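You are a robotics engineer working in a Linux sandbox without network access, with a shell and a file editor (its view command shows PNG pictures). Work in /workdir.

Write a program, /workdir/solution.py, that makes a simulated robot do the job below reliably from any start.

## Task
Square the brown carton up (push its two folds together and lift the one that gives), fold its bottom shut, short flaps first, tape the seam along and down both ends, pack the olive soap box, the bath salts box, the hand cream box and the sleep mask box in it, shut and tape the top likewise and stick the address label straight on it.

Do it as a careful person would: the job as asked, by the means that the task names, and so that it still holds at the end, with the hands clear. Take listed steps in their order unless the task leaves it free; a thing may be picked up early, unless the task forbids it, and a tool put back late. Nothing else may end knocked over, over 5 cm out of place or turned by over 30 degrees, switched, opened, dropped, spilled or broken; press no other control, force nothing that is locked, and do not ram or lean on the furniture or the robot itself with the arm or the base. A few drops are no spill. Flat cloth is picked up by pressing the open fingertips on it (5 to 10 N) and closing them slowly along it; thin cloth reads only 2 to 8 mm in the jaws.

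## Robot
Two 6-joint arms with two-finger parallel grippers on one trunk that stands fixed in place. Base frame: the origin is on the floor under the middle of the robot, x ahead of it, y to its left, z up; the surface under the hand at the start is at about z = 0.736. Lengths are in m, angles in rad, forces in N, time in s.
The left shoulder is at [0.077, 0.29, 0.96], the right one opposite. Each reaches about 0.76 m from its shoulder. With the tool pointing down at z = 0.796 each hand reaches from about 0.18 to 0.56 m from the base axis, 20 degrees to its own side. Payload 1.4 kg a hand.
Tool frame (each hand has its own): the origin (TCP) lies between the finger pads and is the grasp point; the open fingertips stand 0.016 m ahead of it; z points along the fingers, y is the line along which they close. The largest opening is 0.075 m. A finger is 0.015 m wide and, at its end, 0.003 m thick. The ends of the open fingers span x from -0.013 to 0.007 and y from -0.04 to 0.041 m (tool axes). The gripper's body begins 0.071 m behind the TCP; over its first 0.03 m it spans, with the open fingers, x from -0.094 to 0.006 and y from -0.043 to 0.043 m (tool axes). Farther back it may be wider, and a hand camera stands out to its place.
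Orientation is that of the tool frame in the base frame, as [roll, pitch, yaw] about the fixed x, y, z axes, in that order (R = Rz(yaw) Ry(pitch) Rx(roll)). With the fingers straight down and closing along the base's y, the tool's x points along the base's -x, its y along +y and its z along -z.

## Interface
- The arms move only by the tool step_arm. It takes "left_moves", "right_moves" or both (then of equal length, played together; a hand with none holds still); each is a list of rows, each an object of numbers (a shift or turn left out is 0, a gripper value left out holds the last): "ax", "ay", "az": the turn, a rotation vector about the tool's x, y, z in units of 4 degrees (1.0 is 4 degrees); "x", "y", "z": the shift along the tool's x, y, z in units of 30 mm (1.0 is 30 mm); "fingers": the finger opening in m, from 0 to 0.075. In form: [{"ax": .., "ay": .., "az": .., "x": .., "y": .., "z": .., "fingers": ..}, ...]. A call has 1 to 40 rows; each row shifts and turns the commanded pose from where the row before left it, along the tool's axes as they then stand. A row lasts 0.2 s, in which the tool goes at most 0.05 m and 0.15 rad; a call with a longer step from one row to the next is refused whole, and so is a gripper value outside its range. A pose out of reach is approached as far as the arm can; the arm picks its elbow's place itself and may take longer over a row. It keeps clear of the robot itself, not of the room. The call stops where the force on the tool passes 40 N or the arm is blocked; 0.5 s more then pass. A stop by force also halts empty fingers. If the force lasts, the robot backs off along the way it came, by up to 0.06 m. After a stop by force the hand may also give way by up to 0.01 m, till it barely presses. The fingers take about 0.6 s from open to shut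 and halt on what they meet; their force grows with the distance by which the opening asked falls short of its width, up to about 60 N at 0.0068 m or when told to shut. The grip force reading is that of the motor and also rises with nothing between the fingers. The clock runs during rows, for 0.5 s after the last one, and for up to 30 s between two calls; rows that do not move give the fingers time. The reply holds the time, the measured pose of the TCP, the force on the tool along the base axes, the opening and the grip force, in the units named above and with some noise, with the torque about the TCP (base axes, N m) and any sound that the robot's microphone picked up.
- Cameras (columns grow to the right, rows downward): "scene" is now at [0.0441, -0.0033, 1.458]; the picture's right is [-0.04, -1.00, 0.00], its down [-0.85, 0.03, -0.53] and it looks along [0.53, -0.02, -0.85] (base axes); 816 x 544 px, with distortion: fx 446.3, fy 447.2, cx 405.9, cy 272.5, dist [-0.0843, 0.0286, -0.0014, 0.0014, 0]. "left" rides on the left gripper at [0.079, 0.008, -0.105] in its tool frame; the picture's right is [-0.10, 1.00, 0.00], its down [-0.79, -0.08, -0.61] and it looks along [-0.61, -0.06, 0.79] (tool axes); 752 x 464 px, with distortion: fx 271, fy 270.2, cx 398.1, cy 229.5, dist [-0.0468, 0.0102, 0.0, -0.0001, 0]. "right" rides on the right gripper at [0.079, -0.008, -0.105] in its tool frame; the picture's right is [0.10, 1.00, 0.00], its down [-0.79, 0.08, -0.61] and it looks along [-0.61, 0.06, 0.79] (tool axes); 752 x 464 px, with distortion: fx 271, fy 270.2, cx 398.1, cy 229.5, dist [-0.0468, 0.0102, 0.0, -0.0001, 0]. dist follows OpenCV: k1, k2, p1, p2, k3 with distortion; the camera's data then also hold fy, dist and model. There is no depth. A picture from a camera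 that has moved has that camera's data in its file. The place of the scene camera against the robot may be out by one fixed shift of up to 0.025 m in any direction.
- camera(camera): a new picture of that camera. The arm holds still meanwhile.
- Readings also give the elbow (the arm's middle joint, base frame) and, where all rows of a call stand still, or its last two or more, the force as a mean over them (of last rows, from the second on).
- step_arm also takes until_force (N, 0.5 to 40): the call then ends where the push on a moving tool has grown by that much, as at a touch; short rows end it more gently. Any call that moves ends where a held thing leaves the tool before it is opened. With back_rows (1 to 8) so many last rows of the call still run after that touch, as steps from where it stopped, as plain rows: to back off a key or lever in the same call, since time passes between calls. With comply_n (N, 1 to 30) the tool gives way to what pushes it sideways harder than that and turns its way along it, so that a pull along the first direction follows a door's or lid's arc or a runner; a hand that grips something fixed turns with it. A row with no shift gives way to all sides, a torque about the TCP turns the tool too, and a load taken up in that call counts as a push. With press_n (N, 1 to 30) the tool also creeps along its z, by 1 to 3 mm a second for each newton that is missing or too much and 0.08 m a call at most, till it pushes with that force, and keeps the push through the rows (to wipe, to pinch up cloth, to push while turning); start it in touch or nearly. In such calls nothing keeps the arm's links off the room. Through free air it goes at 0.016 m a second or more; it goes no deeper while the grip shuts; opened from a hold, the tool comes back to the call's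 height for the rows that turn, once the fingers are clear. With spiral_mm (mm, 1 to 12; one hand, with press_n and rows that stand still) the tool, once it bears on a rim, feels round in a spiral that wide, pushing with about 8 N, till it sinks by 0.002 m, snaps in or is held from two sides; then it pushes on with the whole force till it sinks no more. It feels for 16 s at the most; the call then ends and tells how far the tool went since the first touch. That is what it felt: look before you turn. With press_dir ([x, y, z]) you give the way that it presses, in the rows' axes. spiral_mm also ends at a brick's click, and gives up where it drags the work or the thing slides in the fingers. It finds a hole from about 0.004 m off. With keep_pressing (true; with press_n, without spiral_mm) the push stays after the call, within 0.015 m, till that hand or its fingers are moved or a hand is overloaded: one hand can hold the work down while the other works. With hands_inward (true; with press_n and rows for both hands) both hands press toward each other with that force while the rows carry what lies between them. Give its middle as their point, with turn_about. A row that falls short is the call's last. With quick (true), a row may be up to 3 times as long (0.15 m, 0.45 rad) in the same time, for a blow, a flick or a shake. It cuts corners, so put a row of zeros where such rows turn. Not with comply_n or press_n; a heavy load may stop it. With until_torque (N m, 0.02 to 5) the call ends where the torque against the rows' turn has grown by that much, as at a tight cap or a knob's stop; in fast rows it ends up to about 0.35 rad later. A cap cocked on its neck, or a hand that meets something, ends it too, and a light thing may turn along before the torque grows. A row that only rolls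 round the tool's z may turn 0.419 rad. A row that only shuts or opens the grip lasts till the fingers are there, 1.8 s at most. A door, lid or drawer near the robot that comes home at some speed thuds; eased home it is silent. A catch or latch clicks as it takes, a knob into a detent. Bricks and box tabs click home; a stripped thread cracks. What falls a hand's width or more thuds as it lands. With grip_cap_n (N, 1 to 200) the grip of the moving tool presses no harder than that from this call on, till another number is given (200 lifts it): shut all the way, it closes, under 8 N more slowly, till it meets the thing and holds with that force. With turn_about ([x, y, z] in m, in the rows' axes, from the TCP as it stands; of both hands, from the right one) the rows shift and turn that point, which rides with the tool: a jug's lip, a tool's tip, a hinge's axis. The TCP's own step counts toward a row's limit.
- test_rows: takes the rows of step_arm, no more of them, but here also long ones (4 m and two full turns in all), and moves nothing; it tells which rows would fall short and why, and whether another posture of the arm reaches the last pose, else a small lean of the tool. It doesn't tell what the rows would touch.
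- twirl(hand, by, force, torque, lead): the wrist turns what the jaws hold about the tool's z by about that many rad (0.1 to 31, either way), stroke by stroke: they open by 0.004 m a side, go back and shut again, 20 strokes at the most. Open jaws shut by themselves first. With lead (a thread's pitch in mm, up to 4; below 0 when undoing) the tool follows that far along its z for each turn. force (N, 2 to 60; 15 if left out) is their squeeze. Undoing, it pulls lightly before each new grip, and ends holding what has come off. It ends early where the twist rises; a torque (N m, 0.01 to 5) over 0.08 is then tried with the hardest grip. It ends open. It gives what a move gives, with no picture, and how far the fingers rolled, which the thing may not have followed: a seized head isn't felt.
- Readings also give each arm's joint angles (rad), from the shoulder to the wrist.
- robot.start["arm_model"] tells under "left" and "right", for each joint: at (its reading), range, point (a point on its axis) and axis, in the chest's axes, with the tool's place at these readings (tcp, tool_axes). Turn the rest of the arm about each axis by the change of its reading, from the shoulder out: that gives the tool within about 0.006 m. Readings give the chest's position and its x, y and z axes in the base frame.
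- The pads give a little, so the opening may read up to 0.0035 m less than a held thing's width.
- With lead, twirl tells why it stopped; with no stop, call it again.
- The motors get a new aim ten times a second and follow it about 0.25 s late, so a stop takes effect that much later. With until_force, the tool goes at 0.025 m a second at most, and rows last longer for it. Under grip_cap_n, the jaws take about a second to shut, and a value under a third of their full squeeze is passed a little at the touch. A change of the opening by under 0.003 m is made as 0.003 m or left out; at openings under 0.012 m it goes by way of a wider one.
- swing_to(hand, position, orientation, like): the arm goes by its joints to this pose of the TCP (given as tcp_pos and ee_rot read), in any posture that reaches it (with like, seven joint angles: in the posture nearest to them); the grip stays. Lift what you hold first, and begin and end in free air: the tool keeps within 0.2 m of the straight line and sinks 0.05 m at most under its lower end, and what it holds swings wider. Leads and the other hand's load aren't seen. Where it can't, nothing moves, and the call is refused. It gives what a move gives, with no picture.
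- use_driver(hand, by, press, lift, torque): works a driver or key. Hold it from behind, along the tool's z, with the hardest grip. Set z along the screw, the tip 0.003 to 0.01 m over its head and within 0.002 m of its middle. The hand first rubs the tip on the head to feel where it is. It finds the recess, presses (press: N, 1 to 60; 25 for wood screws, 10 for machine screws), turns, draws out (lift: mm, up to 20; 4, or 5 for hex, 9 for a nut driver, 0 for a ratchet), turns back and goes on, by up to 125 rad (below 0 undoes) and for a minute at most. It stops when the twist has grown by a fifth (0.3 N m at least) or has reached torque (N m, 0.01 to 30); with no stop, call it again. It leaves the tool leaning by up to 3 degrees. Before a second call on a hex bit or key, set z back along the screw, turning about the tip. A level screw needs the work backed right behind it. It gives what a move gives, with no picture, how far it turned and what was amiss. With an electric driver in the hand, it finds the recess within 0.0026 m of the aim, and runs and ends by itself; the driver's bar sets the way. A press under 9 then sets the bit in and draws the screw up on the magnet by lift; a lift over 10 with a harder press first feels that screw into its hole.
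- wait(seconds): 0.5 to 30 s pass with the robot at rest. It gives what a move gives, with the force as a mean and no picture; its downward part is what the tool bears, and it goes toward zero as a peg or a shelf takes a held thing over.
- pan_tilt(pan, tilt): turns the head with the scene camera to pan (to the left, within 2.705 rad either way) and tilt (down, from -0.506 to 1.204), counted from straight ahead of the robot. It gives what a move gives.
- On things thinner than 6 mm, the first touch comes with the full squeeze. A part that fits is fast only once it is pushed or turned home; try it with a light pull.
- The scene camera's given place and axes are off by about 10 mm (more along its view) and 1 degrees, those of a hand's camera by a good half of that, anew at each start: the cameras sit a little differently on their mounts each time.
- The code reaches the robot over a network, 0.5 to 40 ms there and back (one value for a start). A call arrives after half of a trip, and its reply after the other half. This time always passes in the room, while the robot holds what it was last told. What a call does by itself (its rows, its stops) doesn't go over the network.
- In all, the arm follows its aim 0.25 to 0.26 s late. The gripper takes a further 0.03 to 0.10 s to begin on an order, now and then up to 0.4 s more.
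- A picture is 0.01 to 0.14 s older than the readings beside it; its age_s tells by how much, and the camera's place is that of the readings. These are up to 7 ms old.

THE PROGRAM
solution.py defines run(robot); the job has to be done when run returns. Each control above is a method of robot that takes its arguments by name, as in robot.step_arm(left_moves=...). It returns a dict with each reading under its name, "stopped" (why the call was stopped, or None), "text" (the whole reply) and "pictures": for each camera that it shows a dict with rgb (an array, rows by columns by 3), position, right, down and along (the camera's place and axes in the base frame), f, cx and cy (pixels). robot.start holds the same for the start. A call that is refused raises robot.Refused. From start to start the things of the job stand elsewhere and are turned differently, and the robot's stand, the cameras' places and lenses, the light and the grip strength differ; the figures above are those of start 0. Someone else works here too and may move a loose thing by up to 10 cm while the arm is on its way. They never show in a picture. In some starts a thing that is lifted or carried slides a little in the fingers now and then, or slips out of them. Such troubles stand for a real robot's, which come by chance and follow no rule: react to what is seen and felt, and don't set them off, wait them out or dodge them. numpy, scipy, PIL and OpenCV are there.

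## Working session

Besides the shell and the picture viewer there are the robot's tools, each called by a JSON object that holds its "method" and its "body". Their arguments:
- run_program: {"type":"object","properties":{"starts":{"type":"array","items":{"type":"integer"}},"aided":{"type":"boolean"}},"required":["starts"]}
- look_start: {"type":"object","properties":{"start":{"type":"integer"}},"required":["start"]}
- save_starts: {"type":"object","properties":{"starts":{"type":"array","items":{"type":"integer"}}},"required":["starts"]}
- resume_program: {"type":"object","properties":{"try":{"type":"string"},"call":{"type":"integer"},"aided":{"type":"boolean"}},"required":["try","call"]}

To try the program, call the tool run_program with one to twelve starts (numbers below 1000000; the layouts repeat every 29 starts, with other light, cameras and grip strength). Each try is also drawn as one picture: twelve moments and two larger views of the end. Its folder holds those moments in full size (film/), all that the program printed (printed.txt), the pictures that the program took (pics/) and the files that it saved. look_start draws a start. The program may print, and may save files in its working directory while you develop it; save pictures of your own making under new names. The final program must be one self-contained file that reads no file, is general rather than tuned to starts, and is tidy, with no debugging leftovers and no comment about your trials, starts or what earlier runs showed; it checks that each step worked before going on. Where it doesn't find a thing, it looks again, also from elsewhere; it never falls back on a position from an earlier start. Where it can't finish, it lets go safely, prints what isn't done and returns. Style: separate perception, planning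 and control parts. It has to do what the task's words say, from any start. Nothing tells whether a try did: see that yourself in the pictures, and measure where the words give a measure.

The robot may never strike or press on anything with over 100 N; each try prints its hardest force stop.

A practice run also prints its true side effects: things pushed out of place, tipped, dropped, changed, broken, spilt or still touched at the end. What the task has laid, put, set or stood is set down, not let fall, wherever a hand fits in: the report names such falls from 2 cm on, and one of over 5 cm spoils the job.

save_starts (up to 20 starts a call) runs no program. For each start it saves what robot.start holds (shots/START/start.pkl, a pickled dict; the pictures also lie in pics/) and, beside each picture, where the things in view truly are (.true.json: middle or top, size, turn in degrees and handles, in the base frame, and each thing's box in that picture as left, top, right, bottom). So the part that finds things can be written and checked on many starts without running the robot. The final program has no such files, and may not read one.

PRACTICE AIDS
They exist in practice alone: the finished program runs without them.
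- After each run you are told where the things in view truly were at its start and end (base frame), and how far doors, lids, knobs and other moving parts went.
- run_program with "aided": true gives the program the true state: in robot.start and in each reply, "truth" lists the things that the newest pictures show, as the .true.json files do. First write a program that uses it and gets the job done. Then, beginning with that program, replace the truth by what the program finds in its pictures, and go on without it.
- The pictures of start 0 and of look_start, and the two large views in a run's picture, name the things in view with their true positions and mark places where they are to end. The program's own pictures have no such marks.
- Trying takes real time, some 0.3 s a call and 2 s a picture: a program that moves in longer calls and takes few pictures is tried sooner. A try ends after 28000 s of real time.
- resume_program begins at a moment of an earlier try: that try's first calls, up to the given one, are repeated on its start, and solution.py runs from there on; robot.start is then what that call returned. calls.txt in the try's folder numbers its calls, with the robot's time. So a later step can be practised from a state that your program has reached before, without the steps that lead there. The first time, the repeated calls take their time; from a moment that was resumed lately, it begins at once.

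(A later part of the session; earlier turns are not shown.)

```bash
cd /workdir && cat src/80_job.py
```

```text
# ======================================================================================
# The job
# ======================================================================================

ASIDE = {"left": (vec(0.18, 0.52, 1.0), tool(55, 10)), "right": (vec(0.17, -0.55, 1.0), tool(-60, 10))}
ROUGH_TABLE_HEIGHT = 0.736
ATTEMPTS = 8
SQUEEZES = ((0.0027, 0.002, (22, 27)), (0.0033, 0.001, (22, 28)), (0.002, 0.003, (22, 28, 33)))    # how deep each hand pushes, and how hard


class Bench:
    """What is known of the things on the table, and looking for them."""

    righted = False

    def __init__(self, rig, senses):
        self.rig, self.senses = rig, senses
        self.table = self.carton = self.gun = self.gun_home = self.label = self.label_hold = None
        self.goods, self.packed = {}, {}

    def things(self, *but):
        if self.carton is None:
            return []
        named = {name: [box] for name, box in self.goods.items()}
        named["carton"] = [self.carton.bounds()]
        named["gun"] = within_frame(self.gun, GUN_BOXES)
        named["label"] = within_frame(self.label, [FEEDER]) + [(self.label, LABEL_HALF)]
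        return [box for name, boxes in named.items() if name not in but for box in boxes]

    def space(self, *but):
        return Space(self.rig, self.table, self.things(*but))

    def rest(self):
        for hand in HANDS:
            go(self.rig, self.table, self.things("carton") + self.carton.panels(), hand, self.rig.arm[hand].joints(WATCH[hand]), 0.0)

    def tour(self, hand, *stops):
        """Views by a hand's camera from some lists of joint angles."""
        views = []
        for pending in stops:
            while pending:
                goal = pending.pop(int(np.abs(pending - self.rig.joints(hand)).sum(1).argmin()))
                with suppress(Unfinished):
                    go(self.rig, self.table, self.things(), hand, goal, margins=[0.05])
                    views.append(self.rig.look(hand))
        go(self.rig, self.table, self.things(), hand, self.rig.arm[hand].joints(ASIDE[hand]), margins=(0.05, 0.03))
        return views

    def survey(self):
        """Look at the table with all cameras, calibrate the robot on the flat carton, and find the things."""
        rig, senses = self.rig, self.senses
        for hand in HANDS:
            rig.anchor(hand)
        rig.sweep(fingers=dict.fromkeys(HANDS, OPEN), **{hand: [rig.arm[hand].joints(ASIDE[hand])] for hand in HANDS})
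        rig.turn_head(-0.2, 1.0)
        first = [Picture(rig.look(), plan_grid(0.01, ROUGH_TABLE_HEIGHT)[25:55, 50:130].reshape(-1, 3))]
        self.table = senses.table = Table(first[0], ROUGH_TABLE_HEIGHT)
        flat = found(find_flat_carton(first[0], self.table), "flat carton")
        self.table.carve(first, [(flat, FLAT_HALF + 0.008)])
        goods = [point for name in GOODS for point in spot_goods(name, first, self.table)[:1]]
        beside = {"left": np.median(goods or [flat[0] + 0.35 * Y], 0), "right": (find_gun(first, self.table) or shifted(flat, -0.3 * Y))[0]}
        views = [first[0].view]
        for hand in HANDS:
            space = Space(rig, self.table, [])
            views += self.tour(hand, space.viewpoints(hand, flat[0], 8), space.viewpoints(hand, beside[hand], 3, (0.3, 0.4)))
        views.append(rig.look())
        flat = senses.calibrate(views, flat)
        self.table = senses.table = Table(senses.picture(views[-1]), flat[0][2])
        pictures = [senses.picture(view) for view in views]
        senses.usual = {camera: np.median([picture.base for picture in pictures if picture.view.name == camera], 0) for camera in CAMERAS}
        self.goods = {name: found(find_goods(name, pictures, self.table), name) for name in GOODS}
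        self.gun = self.gun_home = found(find_gun(pictures, self.table), "tape gun")
        self.label = found(find_label(pictures, self.table), "label")
        self.carton = lying(flat, rad(2))
        self.table.carve(pictures, self.things("carton") + within_frame(self.gun, [GUN_ROOM])
                         + [(flat, FLAT_HALF), (self.label, LABEL_HALF + 0.03 * UP)])
        self.rest()

    def find(self, name, finder, places):
        """What finder(pictures) gives; if that is nothing, the hands' cameras look at some places from elsewhere."""
        self.rest()
        pictures = self.senses.pictures()
        thing = finder(pictures)
        for hand in HANDS:
            if thing is None:
                views = self.tour(hand, *(self.space().viewpoints(hand, point, 2, (0.28, 0.42), 0.05) for point in places))
                pictures += map(self.senses.picture, views + [self.rig.look()])
                thing = finder(pictures)
                self.rest()
        return found(thing, name)

    def find_carton(self, expected):
        self.carton, guesses = expected, [expected] + ways_to_rest(expected, self.table.height, self.righted)
        self.carton = self.find("carton", lambda pictures: find_carton(self.senses.sights(pictures), guesses, doubts_at_rest), [expected.pose[0]])

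    def find_gun(self, expected):
        self.gun = expected
        self.gun = self.find("tape gun", partial(find_gun, table=self.table), [expected[0]])

    def find_box(self, name, expected):
        """Find one of the goods that is not yet packed, on the table or in the carton; if it has moved, from close by."""
        self.goods[name] = known = expected, self.goods[name][1]
        places = [expected[0], self.carton.pose[0]]

        def finder(pictures):
            close = len(pictures) > len(CAMERAS)
            box = find_goods(name, pictures, self.table, known, tumbled=close)
            self.goods[name] = box or known
            places[0] = self.goods[name][0][0]
            return box if close or box and apart(box[0], expected)[0] < 0.012 else None

        self.goods[name] = box = self.find(name, finder, places)
        if self.carton.shut(LOWER) and (np.abs(local(self.carton.pose, box[0][0])) < (LONG / 2, SHORT / 2, 1.0)).all():
            self.packed[name] = within_frame(invert(self.carton.pose), [self.goods.pop(name)])[0]

    def find_all(self):
        """Find the things anew: any of them may have been moved."""
        self.find_carton(self.carton)
        untouched = self.gun is self.gun_home
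        self.find_gun(self.gun)
        self.gun_home = self.gun if untouched else self.gun_home
        for name, (pose, _) in list(self.goods.items()):
            self.find_box(name, pose)
        if not self.label_hold:
            self.label = self.find("label", partial(find_label, table=self.table), [self.label[0]])


def merit(plan, wanted):
    """0 for a plan with the room wanted, and less by what it lacks; what is to follow may have a little less."""
    return min(plan.ease(with_following=False) - wanted, 0) + min(plan.ease() - wanted + TIGHT, 0)


def both_ways(box):
    return [((box[0][0], box[0][1] @ rot_z(half)), box[1]) for half in (0, np.pi)]


class Job(Bench):
    """The steps of the job. Each goes on from how the things are, and raises Unfinished unless it sees that it is done."""

    attempt, hints = 0, ()

    # ---- Planning and making room

    def wanted_room(self):
        return TIGHT * (0.6 + self.attempt % 2)

    def plan(self, handled, *manoeuvres, attempts=2):
        return best_plan(self.space(*handled), manoeuvres, attempts, self.wanted_room(), self.hints)

    def perform(self, plan):
        if plan.ease(with_following=False) < -TIGHT * (1 + self.attempt / 2):
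            raise Unfinished("the arms have no room for it")
        do, self.hints = Performance(self.rig, self.senses, plan), plan.hints()
        try:
            return plan.manoeuvre(do)
        except Unfinished:
            do.let_go()
            raise

    def arrange(self, handled, *groups):
        """A plan from the first of some groups of manoeuvres that has room enough, for which the goods and the gun are moved if need be."""
        loose, options = tuple(name for name in ("gun", *self.goods) if name not in handled), []
        for manoeuvres, ignored in itertools.product(filter(None, groups), dict.fromkeys([(), tuple(self.goods), loose])):
            plan = self.plan([*handled, *ignored], *manoeuvres, attempts=3 + self.attempt)
            options.append((merit(plan, self.wanted_room()) - TIGHT / 3 * len(options), plan, ignored))
            if max(option[0] for option in options) >= -TIGHT / 3 * len(options):
                break
        _, plan, ignored = max(options, key=lambda option: option[0])

        def ease_with(boxes):
            return plan.within(Space(self.rig, self.table, plan.space.things + boxes)).ease() - min(plan.ease(), TIGHT)

        for name in ignored:
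            if ease_with(within_frame(self.gun, GUN_BOXES) if name == "gun" else [self.goods[name]]) < -0.001:
                (self.lay_gun_ready if name == "gun" else partial(self.lay_box_aside, name))(
                    lambda boxes: ease_with([(pose, half + 0.01) for pose, half in boxes]) > -0.001)
        return plan.within(self.space(*handled))

    def work_on_carton(self, manoeuvre, *handled, most_shifts=1):
        """Perform a manoeuvre on the carton, after shifting that to a better place if need be."""
        for shifts_left in range(most_shifts, -1, -1):
            direct = partial(manoeuvre, carton=self.carton)
            plan = self.arrange(["carton", *handled], [direct], shifts_left and shifts(self.carton, manoeuvre))
            if plan.manoeuvre is direct:
                return self.perform(plan)
            self.find_carton(self.perform(plan))

    def move_gun(self, *goals):
        if self.plan(["gun"], lambda do: take_gun(do, self.gun, carrying_grip(do))).ease() < -TIGHT / 2:
            self.find_gun(self.perform(self.plan(["gun"], partial(draw_gun, gun=self.gun), attempts=3)))
        self.find_gun(self.perform(self.plan(["gun"], *(partial(move_gun, gun=self.gun, goal=goal) for goal in goals))))

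    def ease_of_taking(self, gun):
        return Plan(self.space("gun", "carton"), lambda do: take_gun(do, gun, taping_grip(do))).ease()

    def lay_gun_ready(self, harmless=lambda boxes: True):
        """Lay the gun out of the way and, if it can be, so that it can be taken for taping."""
        def places(wish):
            return self.space("gun").free_places(wish, (0.06, 0.06, 0.3), GUN_BALLS, GUN_FEET, 0.012)

        ready = (gun for gun in places((vec(0.46, -0.58, self.gun[0][2]), rot_z(rad(40))))
                 if all(self.ease_of_taking(swung(gun, gun[0], yaw * UP)) > TIGHT for yaw in (-0.08, 0.08)))
        goals = (gun for gun in itertools.chain(ready, places(self.gun)) if harmless(within_frame(gun, GUN_BOXES)))
        self.move_gun(*itertools.islice(goals, 5))

    def neighbours(self, name):
        return [box for other, box in self.goods.items() if other != name]

    def lay_box(self, name, wish, suits):
        """Lay one of the goods near a point, in a place for which suits(box) holds."""
        def takings():
            return [dict(hand=hand, name=name, box=box) for box in both_ways(self.goods[name]) for hand in self.hands_for(box[0][0])]

        def moving():
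            return self.plan(["carton", *self.goods], *(partial(move_box, **taking, goal=goal, around=self.carton.panels() + self.neighbours(name))
                                                        for pair in goals for taking in takings() for goal, _ in pair), attempts=1)

        (middle, _), half = self.goods[name]
        places = (pose for spread, margin in (((0.08, 0.08, 2.0), 0.02), ((0.08, 0.2, 2.0), 0.012), ((0.1, 0.5, 2.0), 0.01)) for pose in
                  self.space(name).free_places((vec(*wish, middle[2]), np.eye(3)), spread, filling(half, 0.012), CORNERS[::2] * half, margin))
        goals = list(itertools.islice((both_ways((pose, half)) for pose in places if any(map(suits, both_ways((pose, half))))), 4))
        plan = moving()
        if plan.ease() < 0:
            drawing = self.plan([name], *(partial(draw_box, **taking) for taking in takings()), attempts=3)
            if drawing.ease() > plan.ease():
                self.find_box(name, self.perform(drawing))
                plan = moving()
        self.find_box(name, self.perform(plan))

    def lay_box_aside(self, name, harmless):
        """Lay one of the goods out of the way, where it can easily be taken."""
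        space, around = self.space("carton", *self.goods), self.carton.panels() + self.neighbours(name)
        self.lay_box(name, (0.36, 0.25), lambda box: any(
            Plan(space, lambda do: pick_box(do, hand, name, box, box_grip(do, box[1], -30, -10, 20), around)).ease() > 0
            for hand in self.hands_for(box[0][0])) and harmless([box]))

    def hands_for(self, point):
        """The hands that reach a point on the table with ease, or else the nearer one."""
        distances = {hand: norm((point - self.rig.arm[hand].shoulder)[:2]) for hand in HANDS}
        return [hand for hand in HANDS if distances[hand] < max(0.52, min(distances.values()) + 0.03)]

    # ---- The steps

    def square_up(self):
        if not self.carton.stands() and self.carton.angle < rad(17):
            *depths, forces = SQUEEZES[self.attempt % len(SQUEEZES)]
            self.find_carton(self.work_on_carton(partial(open_up, depths=dict(zip(HANDS, depths)), forces=forces)))
            if self.carton.angle < rad(17):
                raise Unfinished("it has stayed flat")
        if not self.carton.stands():
            self.find_carton(self.work_on_carton(stand_up))
        if not self.carton.stands():
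            raise Unfinished("it does not stand")

    def fold(self):
        """Fold the upper flaps so far that they can be pressed shut."""
        def folded(walls, degrees):
            return self.carton.flaps[UPPER, list(walls)].min() > rad(degrees) and abs(self.carton.angle - SQUARE) < rad(8)

        tallest = max((2 * half[2] for _, half in self.packed.values()), default=0.0)
        deepest = min(90 + deg(np.arcsin(min((2 * SHORT_HINGE - BOARD - tallest) / FLAP, 1.0))), DEEPEST)
        for manoeuvre, walls, degrees in ((tuck, [LEFT], 50), (fold, range(4), 28)):
            if not folded(walls, degrees):
                self.find_carton(self.work_on_carton(partial(manoeuvre, deepest=deepest)))
            if not folded(walls, degrees):
                raise Unfinished("the flaps have sprung back")

    def taped(self):
        shares = tape_shares(self.senses.pictures(), self.carton) if self.carton.shut(UPPER) else []
        return min((share - least for share, least in zip(shares, (0.45, 0.7, 0.7)) if share is not None), default=-1.0) >= 0

    def seal(self):
        if self.taped():
            return
        if self.ease_of_taking(self.gun) < TIGHT / 2:
            self.lay_gun_ready()
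        self.fold()
        self.find_carton(self.work_on_carton(partial(tape, gun=self.gun), "gun"))
        if not self.taped():
            raise Unfinished("the tape does not hold all the way")

    def turn_over(self):
        height, halves = self.table.height, [self.goods[name][1] for name in GOODS]
        if self.carton.stands() and self.carton.shut(UPPER):
            self.find_carton(self.work_on_carton(partial(lay_down, height=height)))
        if not self.carton.stands():
            self.righted = True
            self.find_carton(self.perform(self.plan(["carton"], *(
                partial(set_upright, carton=self.carton, height=height, following=partial(try_packing, halves=halves, hand=hand))
                for hand in HANDS), attempts=1)))
        if not (self.carton.stands() and self.carton.shut(LOWER)):
            raise Unfinished("it does not stand on its bottom")

    def pack(self, name):
        """Pack one of the goods; first the carton or the box is moved, if no hand can both take it and put it in."""
        def packing(hand, box):
            return partial(pack, carton=self.carton, hand=hand, name=name, box=box, packed=packed, loose=self.neighbours(name))

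        packed, handled = list(self.packed.values()), ["carton", *self.goods]
        for moves_left in (2, 1, 0) * (name in self.goods):
            box = self.goods[name]
            trials = [partial(try_packing, halves=[box[1]], hand=hand, packed=packed) for hand in HANDS]
            trial = self.plan(["carton"], *(partial(one, carton=self.carton) for one in trials))
            taker, enough, self.hints = trial.manoeuvre.keywords["hand"], min(trial.ease(), TIGHT) - 0.002, trial.chosen
            plan = self.plan(handled, *(packing(hand, one) for hand in self.hands_for(box[0][0]) for one in both_ways(box)), attempts=1)
            if plan.ease() > max(enough, 0) or not moves_left:
                self.packed[name] = self.perform(plan)
                del self.goods[name]
                return self.find_carton(self.carton)
            if trial.ease() > 0 or moves_left == 1:
                space = self.space(*handled)
                self.lay_box(name, (0.38, 0.2 if taker == "left" else -0.02), lambda box: taker in self.hands_for(box[0][0])
                             and Plan(space, packing(taker, box), trial.chosen).ease() > enough)
            else:
                self.find_carton(self.perform(self.plan(["carton"], *(shift for one in trials for shift in shifts(self.carton, one)))))

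    def stick_label(self):
        if not self.label_hold:
            self.label_hold = self.work_on_carton(partial(take_label, label=self.label), "label")
        if self.rig.load["left"].source:
            hold = self.work_on_carton(partial(show_label, hold=self.label_hold), most_shifts=0)
            self.work_on_carton(partial(lay_label, hold=hold), most_shifts=0)
        self.find_carton(self.carton)
        goal = compose(self.carton.pose, LABEL_SPOT)
        label = self.find("label on the carton", partial(fit_label, guess=goal, spread=(0.015, 0.015, 0.0005, 0.1)), [goal[0]])
        self.work_on_carton(partial(smooth_label, label=label), most_shifts=0)
        self.rest()
        if apart(label, goal)[1] > rad(8):
            print("The label is not straight.")

    def return_gun(self):
        self.move_gun(self.gun_home)
        near(self.gun, self.gun_home, "tape gun")

    def steps(self):
        return [("finding the things", self.survey), ("squaring the carton up", self.square_up),
                ("shutting and taping the bottom", self.seal), ("turning the carton over", self.turn_over),
                *(("packing the " + name, partial(self.pack, name)) for name in GOODS),
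                ("shutting and taping the top", self.seal), ("sticking the label on", self.stick_label),
                ("putting the tape gun back", self.return_gun)]

    def carry_out(self, name, step):
        """Try a step until it is done; gives whether it is."""
        for self.attempt in range(ATTEMPTS):
            try:
                if self.attempt and self.carton:
                    self.find_all()
                step()
                return True
            except Unfinished as trouble:
                print("Trouble with %s: %s." % (name, trouble))
        return False


def run(robot):
    rig = Rig(robot)
    job = Job(rig, Senses(rig))
    undone = list(itertools.dropwhile(lambda step: job.carry_out(*step), job.steps()))
    if len(undone) > 1 and job.gun is not job.gun_home and job.carry_out(*undone[-1]):
        undone.pop()
    print("Not done: %s." % ", ".join(name for name, _ in undone) if undone else "All done.")
```

```bash
cd /workdir
cat src/60_moves.py
```

```text
# ======================================================================================
# Planning: the manoeuvres
# ======================================================================================
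# In this part the angles of hands, flaps and the gun are in degrees, and forces in N.

FLAT_BALLS = filling(FLAT_HALF + 0.002, 0.025)
CARTON_BALLS, HANGING_BALLS = filling((0.122, 0.092, 0.0), 0.03), filling((0.15, 0.085, LONG_HINGE + FLAP), 0.03)
SKEWED_BALLS = filling((0.158, 0.092, 0.0), 0.03)
FEET = CORNERS[::2] * (0.1, 0.07, 0.0)


def slanting(frame, along, across=0.0, roll=0.0):
    """The tool rotation that points down, leaning toward a frame's x and y; unrolled, it closes along that y."""
    return frame[1] @ rot_x(rad(across)) @ tool(0, along, roll)


def touching(frame, point, R, force=(0.0, 0.0, 0.0), at=TIP):
    """The tool pose that brings the fingertips to a point of a frame, and pushes with a force in its axes."""
    return pushing(holding(place(frame, point), R, at), frame[1] @ force)


def spot(do, height, *yaws):
    """A level pose between the arms, for the carton."""
    return vec(do.choose(0.3, 0.42, 0.62), do.choose(-0.32, -0.16, 0.0), height), rot_z(rad(do.choose(*yaws)))


def load_of(grip, balls, weight, centre=(0.0, 0.0, 0.0), point=None):
    """The load of a hand whose pose is `grip` in the frame of the thing that it holds."""
    return Load(np.column_stack([local(grip, balls[:, :3]), balls[:, 3]]), weight, local(grip, centre), TIP if point is None else local(grip, point))


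def slide(do, box, way, points, look, force=4):
    """Slide a box through some poses under closed fingertips, which press on these points of its top, given as shares of its size."""
    pose, points = box[0], {hand: vec(*point, 1.0) * box[1] for hand, point in points.items()}
    R = {hand: tool(do.choose(-110, -15 - 45 * SIDE[hand], 80), do.choose(0, 20, 55), do.choose(-90, 0, 90)) for hand in points}

    def tips(pose, lift, force, before=None):
        do.among([(pose, box[1])])
        drag = {hand: 0.4 * level(place(pose, points[hand]) - place(before, points[hand]) + 1e-6) if before else 0 * UP for hand in points}
        return {hand: pushing(touching(pose, points[hand] + lift * UP, R[hand]), force * (drag[hand] - UP)) for hand in points}

    do.mind(*(0.05 * (R[hand][2, 0] + 0.4 * abs(R[hand][2, 1]) + 0.25) for hand in points))   # the tips' camera side is slippery
    do.travel(0.0, **tips(pose, 0.025, 0))
    look()
    for share in (0, 1):
        do.move(0.012, **tips(pose, 0, share * force))
    for before, pose in zip([pose] + way, way):
        do.move(0.012, **tips(before, 0, force, blend(before, pose, -0.1)))
        do.move(0.012, **tips(pose, 0, force, before))
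    for lift in (0, 0.03):
        do.move(0.012, **tips(pose, lift, 0))


def slide_carton(do, carton, box, way):
    points = {hand: (-SIDE[hand] * do.choose(0.2, 0.65, 0.85), do.choose(-0.7, 0.0, 0.7)) for hand in HANDS}
    slide(do, box, way, points, partial(do.see, "carton", carton))


# ---- Squaring the carton up

def shift_flat(do, carton, following):
    """Slide the flat carton to where a manoeuvre can follow."""
    flat = flat_of(carton)
    goal = spot(do, flat[0][2], -120, -90, -60)
    bulge = vec(do.choose(-0.1, 0.0, 0.1), do.choose(-0.1, 0.0, 0.1), 0.0)
    way = [shifted(blend(flat, goal, t)[:2], 4 * t * (1 - t) * bulge) for t in np.linspace(0, 1, 6)[1:]]
    for pose in way:
        do.fit_in(pose, FLAT_BALLS, FEET * 0.6)
    slide_carton(do, carton, (flat, FLAT_HALF * (1, 1, 1.6)), way)
    do.ahead(following, carton.moved(flat, goal))
    return carton.moved(flat, goal)


def open_up(do, carton, depths, forces):
    """Push the flat carton's folds together and lift the right one until the walls stand; gives it as it then lies.

    It gives only if the fingertips meet its folds just under their seams, by `depths`. So the hands lean, and each rests its
    idle finger on something: the right one on the carton, which tips its left fold up, and the left one on the table."""
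    flat, across = flat_of(carton), {"left": do.choose(-8, 0, 28), "right": do.choose(-8, 0, 18)}
    heights = {"left": 0.0091 - depths["left"] - 0.008 * rad(abs(across["left"])),
               "right": 0.0048 + depths["right"] + 0.004 * rad(abs(across["right"]))}     # tip over tip
    leans = {"left": [do.choose(28, 32, 36)] * 2, "right": [19, do.choose(19, 21, 30)]}
    opening = {hand: heights[hand] / np.sin(rad(leans[hand][0])) / np.cos(rad(across[hand])) for hand in HANDS}
    offset, raised = dict.fromkeys(HANDS, np.zeros(3)), 0.0106 - depths["left"]

    def tip(hand, x, z=raised, force=(0, 0, 0), angle=0.0):
        R = slanting(flat, SIDE[hand] * np.interp(angle, (0, 7), leans[hand]), across[hand], -90)
        return shifted(touching(flat, (x, 0.0, z), R, force, TIP - opening[hand] / 2 * Y), offset[hand])

    def lift(angle, radius, force):
        x, _, z = vec((LONG - SHORT) / 2, 0.0, BOARD) + rot_y(-rad(angle)) @ (radius, 0.0, -0.008 * angle / 88)
        push = -force * unit((x + FLAT_HALF[0], 0.0, z - raised))
        do.among(lying(flat, rad(angle)).panels()[LEFT::4] if angle > 70 else [])
        do.move(0.008, left=tip("left", -0.192, force=(-push[0], 0, -2.5 - force / 15)), right=tip("right", x, z, push, angle))
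        return x, z

    def slack():
        lags = do.see("lags", dict.fromkeys(HANDS, np.zeros(3)))
        return (lags["right"] - lags["left"]) @ flat[1][:, 0]

    do.among([(above(flat, BOARD), vec(*FLAT_HALF[:2], BOARD))])
    do.fit_in(flat, np.zeros((1, 4)), [(-0.23, -0.02, 0.0), (0.19, -0.02, 0.0)])
    do.travel(opening["left"], left=tip("left", -0.2, 0.05))
    do.travel(opening["right"] + 0.012, right=tip("right", 0.19, 0.04))
    flat = flat_of(do.see("carton", carton))
    do.move(0.015, settle=HANDS, left=tip("left", -0.2, 0.03), right=tip("right", 0.19, 0.02))
    do.move(0.006, left=tip("left", -0.2, force=(0, 0, -3)), right=tip("right", 0.19, BOARD, (0, 0, -3.5)))
    do.grip(right=opening["right"])
    offset = do.see("lags", offset)
    offset = {**offset, "right": offset["right"] + flat[1][:, 0] * ((offset["left"] - offset["right"]) @ flat[1][:, 0])}
    flat = shifted(flat, -0.008 * flat[1][:, 0])
    do.move(0.004, left=tip("left", -0.192, force=(0, 0, -3)), right=tip("right", 0.189, BOARD, (-2, 0, -3)))
    do.move(0.004, left=tip("left", -0.192, force=(1, 0, -4)), right=tip("right", 0.189, BOARD, (-5.5, 0, -3.5)))
    do.move(0.004, left=tip("left", -0.192, force=(10, 0, -4)), right=tip("right", 0.19, BOARD, (-10, 0, -4.5)))
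    lift(3, SHORT, 10)
    lift(7, SHORT, 10)
    before = slack()
    for force in forces:
        for stage in ((9, SHORT, force), (15, SHORT, force), (28, SHORT, 10)):
            lift(*stage)
        if slack() < before + 0.005:
            break
        lift(9, SHORT, 10)
    else:
        lift(2, SHORT, 10)
        do.move(0.008, left=[tip("left", -0.192), tip("left", -0.21, 0.045)], right=[tip("right", 0.19, BOARD), tip("right", 0.2, 0.04)])
        return lying(flat, carton.angle)
    for stage in ((40, 0.159, 4), (60, 0.158, 3), (75, 0.15, 2), (90, 0.148, 1.5)):
        x, z = lift(*stage)
    do.among([])
    do.move(0.012, right=[tip("right", x + 0.02, z + 0.02, angle=90), tip("right", x + 0.125, z + 0.02, angle=90)])
    do.move(0.02, left=[tip("left", -0.205, 0.02, angle=90), tip("left", -0.215, 0.1, angle=90)])
    carton = lying(flat, rad(26))
    do.ahead(lift_and_shear, carton, {hand: flap_grip(do, hand) for hand in HANDS})
    return carton


def flap_grip(do, hand):
    """A hand's pose in the frame of the short flap that it holds by the free edge."""
    along = do.choose(-0.045, -0.03, 0.03) if hand == "left" else do.choose(-0.035, 0.0, 0.03)
    return vec(along, 0.0, FLAP - 0.022), tool(0, do.choose(-30, 0, 30), 180 * (hand == "left"))


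def lift_and_shear(do, carton, grips):
    """Lift the lying carton by its short flaps, and shear it past square so that it will stay nearly square."""
    own = grips["left"][0], rot_x(rad(do.choose(64, 73, 78)) - carton.angle) @ grips["left"][1]
    outward = carton.pose[1][:, 2]
    do.among(carton.panels())
    do.travel(0.05, left=shifted(compose(carton.flap(LEFT), own), 0.025 * outward + 0.005 * UP))
    carton = do.see("carton", carton)
    first = compose(carton.flap(LEFT), own)
    do.among(carton.panels(but=[LEFT]))
    do.move(0.015, settle=["left"], left=first)
    do.grip(left=0.028)
    do.among([])
    do.move(0.01, {"left": 0.0}, left=shifted(first, 0.04 * UP - 0.005 * outward))
    do.take("left", BOARD, Load(weight=0.5))

    middle = vec(do.choose(0.4, 0.46, 0.52), do.choose(-0.12, 0.0, 0.08), carton.wall(NEAR)[0][2] + do.choose(0.24, 0.27, 0.34))
    aloft = middle, rot_z(rad(do.choose(-20, 0, 20))) @ rot_y(-rad(do.choose(40, 55, 65))) @ rot_z(-SQUARE)
    held = Carton(aloft, rad(do.choose(38, 50, 65))).flap(LEFT)
    hanging = Carton(aloft, rad(62)).folded([LEFT], -17)
    lifted = compose(above(first, 0.22), invert(grips["left"]))
    for t in (0.6, 1.0):
        hanging = hanging.moved(hanging.flap(LEFT), blend(lifted, held, t))
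        do.fit_in(hanging.pose, HANGING_BALLS)
    do.move(0.02, settle=["left"], left=[above(first, 0.22), compose(held, grips["left"])])
    hanging = do.see("hanging", hanging)

    second = compose(hanging.flap(RIGHT), grips["right"])
    do.among(hanging.panels())
    do.travel(0.06, right=backed(second, 0.055))
    do.move(0.015, settle=["right"], right=second)
    do.take("right", BOARD)
    do.among([])
    for angle, hold in ((70, 0), (100, 0), (134, 10), (82, 0)):
        carton = Carton(aloft, rad(angle))
        do.move(0.015, hold=hold, **{hand: compose(carton.flap(END_WALL[hand]), grips[hand]) for hand in HANDS})
    return carton


def stand_up(do, carton):
    """Square the lying carton up in the air, and stand it on its lower flaps."""
    grips, height = {hand: flap_grip(do, hand) for hand in HANDS}, carton.wall(NEAR)[0][2] - BOARD / 2
    aloft = lift_and_shear(do, carton, grips)
    carton = Carton(spot(do, height + LONG_HINGE + FLAP, -105, -82, -60), rad(67))
    do.fit_in(carton.pose, SKEWED_BALLS, FEET)
    do.fit_in(blend(aloft.pose, above(carton.pose, 0.07), 0.6), HANGING_BALLS)
    carried, down = (compose(carton.flap(RIGHT, UPPER, rad(angle)), grips["right"]) for angle in (-12, -4))
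    do.bear("right", Load(weight=0.5, source=down))
    do.release("left", 0.04)
    do.move(0.02, left=backed(compose(aloft.flap(LEFT), grips["left"]), 0.06))
    do.among(aloft.panels())
    do.rest("left")
    do.among([])
    do.move(0.02, settle=["right"], right=[above(carried, 0.07), above(carried, 0.025)])
    do.move(0.008, right=[carried, pushing(down, -1.5 * UP)])
    do.release("right", 0.03)
    do.move(0.02, right=backed(down, 0.06))
    do.ahead(tuck, carton, DEEPEST)
    return carton


# ---- Folding

DEEPEST = 135       # a flap that is bent in so far stays nearly level


def on_flap(carton, hand, angle, along, R, force, at=TIP, radius=0.055):
    """The pose in which a hand pushes its short flap shut with its fingertips. The crease gets softer as it bends."""
    force *= np.interp(angle, (60, 110), (1, 0.8))
    return touching(carton.flap(END_WALL[hand], UPPER, rad(angle)), (along, -BOARD / 2, radius), R, force * Y, at)


def bearing(pose, other):
    """A hand's pose in which it holds the carton against the push of the other one."""
    return pushing(pose, -push_of(other) * (1, 1, 0))


def tuck(do, carton, deepest):
    """Turn the carton square by its short flaps, and bend the left one in between the long ones, which keeps it so.

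    The left hand begins that with the flap in its grip; then it opens, and pushes on with its outer finger."""
    grip = vec(do.choose(-0.03, 0.0, 0.02), 0.0, FLAP - 0.022), tool(0, do.choose(-30, 0, 35))
    along, across, share = do.choose(0.0, 0.015, 0.035), (do.choose(-10, 15, 35), do.choose(0, 20, 40)), do.choose(0.0, 0.5, 1.0)

    def hands(carton, bend=0, force=0.0):
        first, opening = deg(carton.flaps[UPPER, LEFT]), BOARD if bend <= 12 else 0.036
        R = carton.wall(LEFT)[1] @ rot_x(rad(np.interp(bend, (0, 12, 60), (-first, -first - 12, 24))))
        R = R @ tool(0, -np.interp(bend, (12, 110), across), 180)
        left = on_flap(carton, "left", first + bend, along, R, force, TIP + opening / 2 * Y)
        return {"left": left, "right": bearing(compose(carton.flap(RIGHT), grip), left)}

    def ways(stages):
        return {hand: [stage[hand] for stage in stages] for hand in HANDS}

    do.among(carton.panels())
    do.travel(0.04, **{hand: backed(hands(carton)[hand], 0.055) for hand in reversed(HANDS)})
    carton = do.see("carton", carton)
    do.among(carton.panels(but=ENDS))
    do.move(0.015, **hands(carton))
    for hand in HANDS:
        do.take(hand, BOARD)
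    turns = [Carton(compose(carton.pose, (np.zeros(3), rot_z(share * (carton.angle - angle)))), angle, carton.flaps)
             for angle in np.linspace(carton.angle, rad(91), 3)[1:]]
    carton = Carton(turns[-1].pose, SQUARE, carton.flaps)
    do.fit_in(carton.pose, CARTON_BALLS, FEET)
    do.among([])
    do.move(0.01, **ways([hands(one) for one in turns]))
    do.among(carton.panels(but=ENDS))
    last = min(deepest, 120) - deg(carton.flaps[UPPER, LEFT])
    do.move(0.008, **hands(carton, 12, 2.5))
    do.move(0.012, {"left": 0.036}, **hands(carton, 20, 4))
    do.move(0.008, hold=5, **ways([hands(carton, bend, 4.8) for bend in np.linspace(36, last, 5)]))
    do.move(0.015, **ways([hands(carton, bend) for bend in (last - 25, 70, 40)]))
    do.release("right", 0.03)
    do.move(0.02, **{hand: backed(pose, 0.055) for hand, pose in hands(carton, 40).items()})
    do.ahead(fold_flaps, carton.folded([LEFT], 70), DEEPEST)
    return carton.folded([LEFT], 70)


def long_flap_grip(carton, hand, tilt, angle, force=0.0):
    """The pose in which a hand holds its long flap by the corner at its own end of the carton."""
    grip = vec(-0.1, 0.0, 0.07), tool(0, 90 - tilt, 90 - 90 * SIDE[hand])
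    return pushing(compose(carton.flap(SIDE_WALL[hand], UPPER, rad(angle)), grip), -force * UP)


def fold_flaps(do, carton, deepest):
    """Fold the right flap and then the long ones. The left hand ends holding the near flap, which stands half open."""
    tilt = {"left": do.choose(10, 25, 45), "right": do.choose(25, 45, 65)}
    first, held = deg(carton.flaps[UPPER]), {}     # a hand that holds the carton goes by how it was seen before the grip

    def grip(hand, angle=None, force=0.0):
        return long_flap_grip(held.get(hand, carton), hand, tilt[hand], deg(carton.flaps[UPPER, SIDE_WALL[hand]]) if angle is None else angle, force)

    def approach(hand, twist):
        R = grip(hand, deg(carton.flaps[UPPER, SIDE_WALL[hand]]) + twist)[1]
        do.among(carton.panels())
        do.travel(0.04, **{hand: (backed(grip(hand), 0.05)[0], R)})
        return R

    def seize(hand, R):
        do.among(carton.panels(but=ENDS + (SIDE_WALL[hand],)))
< truncated lines 286-428 >
..., 40, 43)
    do.among(carton.panels())
    do.bear("right", gun_load(grip, ROLLER))
    do.travel(right=roller(wall + 0.035, 0.01, rising))
    grip = do.see("gun_grip", grip)
    do.bear("right", gun_load(grip, ROLLER))

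    press = partial(touching, carton.pose, R=slanting(carton.pose, do.choose(35, 45, 60)))
    do.travel(OPEN, left=press((-0.075, 0.0, TOP + 0.08)))
    do.see("carton", carton)
    do.among(carton.panels(but=ENDS + SIDES))
    shut = carton.shut(UPPER)
    do.move(0.012, left=press((-0.075, 0.0, TOP + (0.0 if shut else 0.04)), force=(0, 0, 0 if shut else -5)))
    do.move(0.012, {"left": 0.035}, left=press((-0.075, 0.0, TOP), force=(0, 0, -12)))
    carton = do.see("carton", carton.folded(ENDS + SIDES, 90))
    do.among(carton.panels())

    do.move(0.015, settle=["right"], right=roller(wall + 0.012, -0.003, rising))
    roll(wall, -0.003, rising, -5 * X, left=press((-0.075, 0.0, TOP), force=(3, 0, -12)))
    roll(wall, 0.022, rising, -5 * X)
    felt = np.clip(do.see("lags", {"right": np.zeros(3)})["right"] @ carton.pose[1][:, 0] + 0.001, -0.015, 0.015)
    roll(wall, 0.042, rising, -4 * X)
    roll(wall, top + 0.004, 104, left=press((-0.075, 0.0, TOP), force=(0, 0, -12)))
    for x in (0.1, 0.097):
        roll(x, top + 0.004, 100)
    roll(0.097, top, 98, -7 * UP)
    roll(0.06, top, 90, -7 * UP)

    do.move(0.025, left=press((-0.115, 0.0, TOP + 0.05)))
    R = carton.pose[1] @ tool(do.choose(-90, -35, 20), do.choose(20, 50, 62), do.choose(-100, -25, 50))
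    steady = partial(touching, carton.pose, (do.choose(-0.09, -0.06, 0.05), do.choose(0.05, 0.06, 0.066), TOP), R)
    do.travel(0.0, left=above(backed(steady(), 0.03), 0.01))
    for x in (0.02, -0.03, -0.07):
        roll(x, top, 80 + 200 * x, -7 * UP)
    do.move(0.012, left=[steady(), steady((0, 0, -12))])
    roll(-0.102, top, 62, -6 * UP)
    roll(-0.104, top + 0.002, 62)
    roll(-wall - 0.006, top + 0.002, 55)
    roll(-wall - 0.006, 0.04, falling)
    for z, elevation in ((0.04, falling), (0.018, falling), (-0.003, falling), (-0.003, 52), (-0.003, 58)):
        roll(-wall, z, elevation, 4.5 * X, left=steady((-3, 0, -12)))
    roll(-wall - 0.03, -0.003, 56, left=steady((0, 0, -10)))
    do.move(0.02, left=[steady(), above(backed(steady(), 0.03), 0.01)])
    do.rest("left")
    return carton, grip


# ---- Turning the carton over, and moving it

LAYING_LIFTS, RIGHTING_LIFTS = (0.15, 0.165, 0.135, 0.096), (0.11, 0.127, 0.103, 0.0765)


def roll_over(do, carton, height, lifts):
    """Pinch the carton's end walls between the closed fingertips, and roll it a quarter turn away from the robot at these heights.

    The pinch is on the robot's side of its centre of weight, so that it can slip only the way it is to go."""
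    R = {hand: rot_x(rad(do.choose(35, 65, 95))) @ tool(0, SIDE[hand] * do.choose(35, 50, 66), do.choose(-105, -90, -75)) for hand in HANDS}

    def tips(pose, gap, force, down=0.0):
        return {hand: touching(pose, -SIDE[hand] * (END + gap) * X, pose[1] @ R[hand], SIDE[hand] * force * X - down * pose[1][2]) for hand in HANDS}

    start = compose((place(carton.pose, -0.012 * UP), rot_z(heading(carton.pose[1][:, 0]))), (-0.012 * Y, np.eye(3)))
    goal = spot(do, height, -115, -88, -60)
    way = [compose(blend((vec(*start[0][:2], height), start[1]), goal, t), (lift * UP, rot_x(-rad(angle))))
           for t, angle, lift in zip((0.4, 1, 1, 1), (10, 45, 80, 88), lifts)]
    do.among(carton.panels())
    do.travel(0.0, **tips(start, 0.025, 0))
    do.see("carton", carton)
    do.move(0.01, **tips(start, 0, 0))
    do.move(0.01, **tips(start, 0, 11))
    do.among([])
    for pose in way[:-1]:
        do.move(0.015, **tips(pose, 0, 11, -0.5))
    for gap, force, down in ((0, 11, 1.5), (0, 0, 0), (0.025, 0, 0)):
        do.move(0.01, **tips(way[-1], gap, force, down))
    carton = carton.moved(start, compose(goal, (lifts[-1] * UP, rot_x(-SQUARE))))
    do.fit_in(above(goal, 0.03), CARTON_BALLS, FEET)
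    do.fit_in((place(carton.pose, -0.045 * UP), goal[1]), CARTON_BALLS, [(0.0, 0.05, 0.0)])
    return carton


def lay_down(do, carton, height):
    carton = roll_over(do, carton, height, LAYING_LIFTS)
    do.ahead(roll_over, carton, height, RIGHTING_LIFTS)
    return carton


def set_upright(do, carton, height, following):
    carton = roll_over(do, carton, height, RIGHTING_LIFTS).inverted()
    do.ahead(following, carton)
    return carton


def shift_shut(do, carton, following):
    """Slide the carton, whose upper end is shut, to where a manoeuvre can follow."""
    goal = spot(do, carton.pose[0][2], -115, -80, -35)
    way = [blend(carton.pose, goal, t)[:2] for t in (1 / 3, 2 / 3, 1)]
    for pose in way:
        do.fit_in(pose, CARTON_BALLS, FEET)
    slide_carton(do, carton, (carton.pose, vec(END, SHORT / 2 + BOARD, TOP)), way)
    do.ahead(following, carton.at(goal))
    return carton.at(goal)


def shift_open(do, carton, following, wall):
    """Take the open carton by the flap of a wall, and draw it to where a manoeuvre can follow."""
    hand = "left" if wall in (LEFT, NEAR) else "right"
    own = vec(do.choose(-0.42, -0.1, 0.3) * (LONG, SHORT)[wall % 2], 0.0, FLAP - 0.018), tool(0, do.choose(-35, 15, 75), 180 * (wall >= FAR))

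    def grip(carton):
        return compose(carton.flap(wall), own)

    do.among(carton.panels())
    do.travel(0.04, **{hand: backed(grip(carton), 0.06)})
    carton = do.see("carton", carton)
    do.among(carton.panels(but=[wall]))
    do.move(0.015, **{hand: grip(carton)})
    do.take(hand, BOARD)
    return draw(do, carton, hand, grip, following, -115, -80, -30)


def shifts(carton, following):
    """The manoeuvres that move the carton, as it now is, to where another can follow."""
    if not carton.stands():
        ways = [shift_flat] if carton.angle < rad(17) else []
    elif carton.shut(UPPER):
        ways = [shift_shut]
    else:
        ways = [partial(shift_open, wall=wall) for wall in range(4) if carton.flaps[UPPER, wall] < rad(62 if wall in SIDES else 30)]
    return [partial(way, carton=carton, following=following) for way in ways]


# ---- Packing

QUARTERS = ((-1, 1), (1, 1), (-1, -1), (1, -1))
GENTLE = 14


def box_grip(do, half, *leans):
    """A hand's pose on one of the goods, which it holds across its width."""
    return holding((do.choose(-1, 0, 1) * (half[0] - 0.016), 0.0, max(half[2] - 0.024, 0.006 - half[2])), tool(0, do.choose(*leans)))


def pick_box(do, hand, name, box, grip, around):
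    """Take one of the goods. The fingers may come at it askew and nudge its neighbours, and draw it out sideways."""
    (pose, half), opening = box, min(2 * box[1][1] + 0.024, OPEN)
    askew = compose((do.choose(-0.5, 0.0, 0.5) * (opening / 2 - half[1]) * Y, rot_x(rad(do.choose(-12, 0, 12)))), grip)
    aside = vec(do.choose(-0.05, 0.0, 0.05), do.choose(-0.05, 0.0, 0.05), 0.0)

    def at(shift, height):
        return compose(pose, shifted(askew, shift + height * UP))

    do.among([box] + around)
    do.travel(opening, **{hand: at(aside * X, 0.06)})
    pose = do.see("box", pose, name, half, hand)
    do.among([(pose, half)] + around)
    do.mind(2 * box_gaps(stacked(around), place(at(0, 0), TIP + np.outer((-1, 1), opening / 2 * Y))).min() - 0.006)
    do.move(0.02, settle=[hand], **{hand: at(0.8 * aside * X, 0.04)})
    do.move(0.012, **{hand: at(0, 0)})
    do.take(hand, 2 * half[1], load_of(grip, filling(half, 0.012), 1.0), GENTLE)
    do.among(around)
    do.move(0.02, **{hand: [at(0.8 * aside, 0.018), at(aside, 0.05)]})


def put_box(do, hand, box, grip, entry, around, look=lambda: None):
    """Bring a box down from a height to its place, and let go of it. It may come down on an edge, and rock flat."""
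    tilt = rad(do.choose(-26, 0, 26))
    pose = compose(box[0], compose(((0.003 + abs(tilt) * box[1][1]) * UP, rot_x(tilt)), grip))
    over = (pose[0] + (do.choose(-0.04, 0.0, 0.04), do.choose(-0.04, 0.0, 0.04), entry),
            turn(rad([do.choose(-25, 0, 25), do.choose(-25, 0, 25), 0.0])) @ pose[1])
    way = [(pose[0] + (over[0] - pose[0]) * (t * t, t * t, t), blend(pose, over, t * t)[1]) for t in (1.0, 0.75, 0.5, 0.3, 0.15)]
    do.among(around)
    do.travel(**{hand: over})
    look()
    try:
        do.move(0.015, settle=[hand], **{hand: way[1:3]})
        do.move(0.01, **{hand: way[3:] + [pose]})
        do.release(hand, 0.009)
    finally:
        do.withdraw(hand, way[::-1])


def put_in(do, hand, half, grip, carton, packed, loose=()):
    """Set a box down in the next quarter of the carton; it and those packed before are given in the carton's frame.

    The far row goes close to its wall, and gives way up to that when the fingers bring the near row."""
    quarter = QUARTERS[len(packed)]
    x = half[0] + do.choose(0.003, 0.008, 0.015)
    y = SHORT / 2 - half[1] - do.choose(0.007, 0.009, 0.012) if quarter[1] > 0 else do.choose(-0.04, -0.025, -0.005)
    box = (vec(quarter[0] * x, y, half[2] - SHORT_HINGE + BOARD / 2), rot_z(np.pi * (quarter[0] > 0))), half
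    walls = [(compose(pose, (-0.034 * Y, np.eye(3))), size + (0.0, 0.03, 0.0)) for pose, size in carton.panels()[:8]]
    do.mind(1.0, *(box_gaps(stacked([other]), corners((box[0], half + 0.002 * Y))).min() for other in packed))

    def look():
        do.see("carton", carton)
        do.among(walls + within_frame(carton.pose, [(shifted(pose, 0.008 * Y * (pose[0][1] > 0)), size) for pose, size in packed]))

    put_box(do, hand, within_frame(carton.pose, [box])[0], grip, 0.19, carton.panels() + list(loose), look)
    return box


def try_packing(do, carton, halves, hand, packed=()):
    """A rehearsal of packing boxes of these half sizes. The right hand needs room beside the carton, where it is handed them."""
    do.mind(-0.1 * (carton.pose[0][1] + 0.16) if hand == "right" else 1.0)
    for half in halves:
        do.take(hand, 2 * half[1])
        packed = [*packed, put_in(do, hand, half, box_grip(do, half, -30, -10, 20), carton, packed)]


def pack(do, carton, hand, name, box, packed, loose):
    grip = box_grip(do, box[1], -30, -10, 20)
    pick_box(do, hand, name, box, grip, carton.panels() + loose)
    return put_in(do, hand, box[1], grip, carton, packed, loose)


def move_box(do, hand, name, box, goal, around):
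    grip = box_grip(do, box[1], -40, 0, 45)
    pick_box(do, hand, name, box, grip, around)
    put_box(do, hand, (goal, box[1]), grip, 0.06, around)
    return goal


def draw_box(do, hand, name, box):
    """Slide one of the goods out of a tight spot, to where it can be taken."""
    shift = vec(do.choose(-0.2, -0.06, 0.1), do.choose(-0.12, 0.0, 0.12), 0.0)
    way = [shifted(box[0], t * shift) for t in (0.3, 0.65, 1.0)]
    for pose in way:
        do.fit_in(pose, filling(box[1] - 0.008, 0.008), CORNERS[::2] * box[1])
    slide(do, box, way, {hand: (0.0, 0.0)}, partial(do.see, "box", box[0], name, box[1], hand))
    do.ahead(lambda do: pick_box(do, hand, name, (way[-1], box[1]), box_grip(do, box[1], -40, 0, 45), TRUNK))
    return way[-1]


# ---- Labelling

LABEL_SPOT = vec(0.0, -0.037, TOP), np.eye(3)
DROOP, EYE = 13, vec(0.045, 0.0, 1.46)        # how far the held label sags, and about where the scene camera is
LABEL_LOAD = Load(np.array([(0.0, 0.0, 0.075, 0.05)]))


def pinch(label, hold, x, z, pitch):
    """The left hand's pose at the label's free end; `hold` is its turn and its offset across the label."""
    return compose(label, holding((x, hold[1], z), tool(hold[0], pitch, 90)))


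def take_label(do, carton, label):
    """Peel the label off its feeder by its free end; gives the hold on it."""
    hold, pitch = (do.choose(-25, 0, 25), do.choose(-0.015, 0.0, 0.015)), do.choose(52, 65, 75)
    do.mind(0.25 * (box_gaps(stacked([carton.bounds()]), place(label, [(-0.13, -0.03, 0.0)])).min() - 0.05))
    do.among(carton.panels() + within_frame(label, [FEEDER]))
    do.travel(0.036, left=pinch(label, hold, -0.075, 0.002, pitch))
    at = partial(pinch, do.see("label", label), hold, pitch=pitch)
    do.move(0.012, settle=["left"], left=[at(-0.07, -0.003), at(-0.039, -0.003)])
    do.take("left", 0.0, most=30)
    do.move(0.008, left=[at(-0.044, 0.017), at(-0.059, 0.057)])
    do.move(0.015, left=at(-0.099, 0.137))
    do.bear("left", LABEL_LOAD)
    hold = 0.78 * hold[0], hold[1]    # as it comes off, the label swings toward the line of the fingers
    do.ahead(lay_label, carton, hold)
    return hold


def show_label(do, carton, hold):
    """Show the label to the scene camera, in front of the carton; gives the hold that is seen."""
    top = place(carton.pose, (do.choose(-0.05, 0.0, 0.05), 0.0, TOP))
    R = rot_z(heading(top - EYE)) @ rot_y(-np.arccos(unit(EYE - top)[2]))
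    label = top + do.choose(0.15, 0.25, 0.4) * (EYE - top), R @ rot_z(rad(do.choose(-110, -70, -30))) @ rot_y(rad(do.choose(0, 10, 35)))
    grip = pinch(label, hold, -0.039, 0.0, 90 + DROOP)
    do.among(carton.panels())
    do.bear("left", LABEL_LOAD)
    do.travel(left=grip)
    tip, R = compose(invert(do.see("held_label", label)), (place(grip, TIP), grip[1]))
    return deg(heading(R[:, 2])), tip[1]


def dabbing(do):
    """The right hand's rotation for dabbing, in the label's axes."""
    return tool(do.choose(-22, 0, 22), -do.choose(5, 25, 45), 180)


def dabs(label, R, *places):
    """The right hand's poses as it dabs the label down at some places along it."""
    return [touching(label, (x, 0.0, z), label[1] @ R, -force * UP) for x in places for z, force in ((0.014, 0), (0, 0), (0, 7), (0.014, 0))]


def lay_label(do, carton, hold):
    """Lay the label on the near half of the top and dab its far end down."""
    pitch, R = do.choose(52, 60, 66), dabbing(do)

    def goal():
        return compose(carton.pose, LABEL_SPOT)

    def at(*points):
        return [pinch(goal(), hold, x, z, pitch) for x, z in points]

    do.among(carton.panels())
    do.bear("left", LABEL_LOAD)
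    do.travel(0.045, right=above(dabs(goal(), R, 0.12)[0], 0.035))
    do.travel(left=at((-0.013, 0.11))[0])
    carton = do.see("carton", carton)
    do.bear("left", Load())
    do.move(0.01, left=at((-0.013, 0.062), (-0.029, 0.04), (-0.038, 0.012)))
    do.move(0.015, right=dabs(goal(), R, 0.04, 0.015)[:-1])
    do.release("left", 0.014)
    do.move(0.01, left=at((-0.075, 0.018), (-0.13, 0.06)))
    do.move(0.015, right=above(dabs(goal(), R, 0.015)[0], 0.03))


def smooth_label(do, carton, label):
    way = dabs(label, dabbing(do), 0.045, 0.022, 0.0, -0.022, -0.045)
    do.among(carton.panels())
    do.travel(0.045, right=above(way[0], 0.02))
    do.see("carton", carton)
    do.move(0.015, right=way + [above(way[-1], 0.02)])


# ---- Getting clear after a trouble

def back_off(do, hand, pose, work):
    """Lift a hand from where it is."""
    back = backed(pose, do.choose(0.0, 0.04, 0.06))
    do.among(work)
    do.move(0.015, **{hand: [back, above(back, do.choose(0.0, 0.05, 0.06))]})


def put_back(do, hand, source):
    do.travel(**{hand: above(source, 0.06)})
    do.move(0.012, **{hand: above(source, 0.002)})
```

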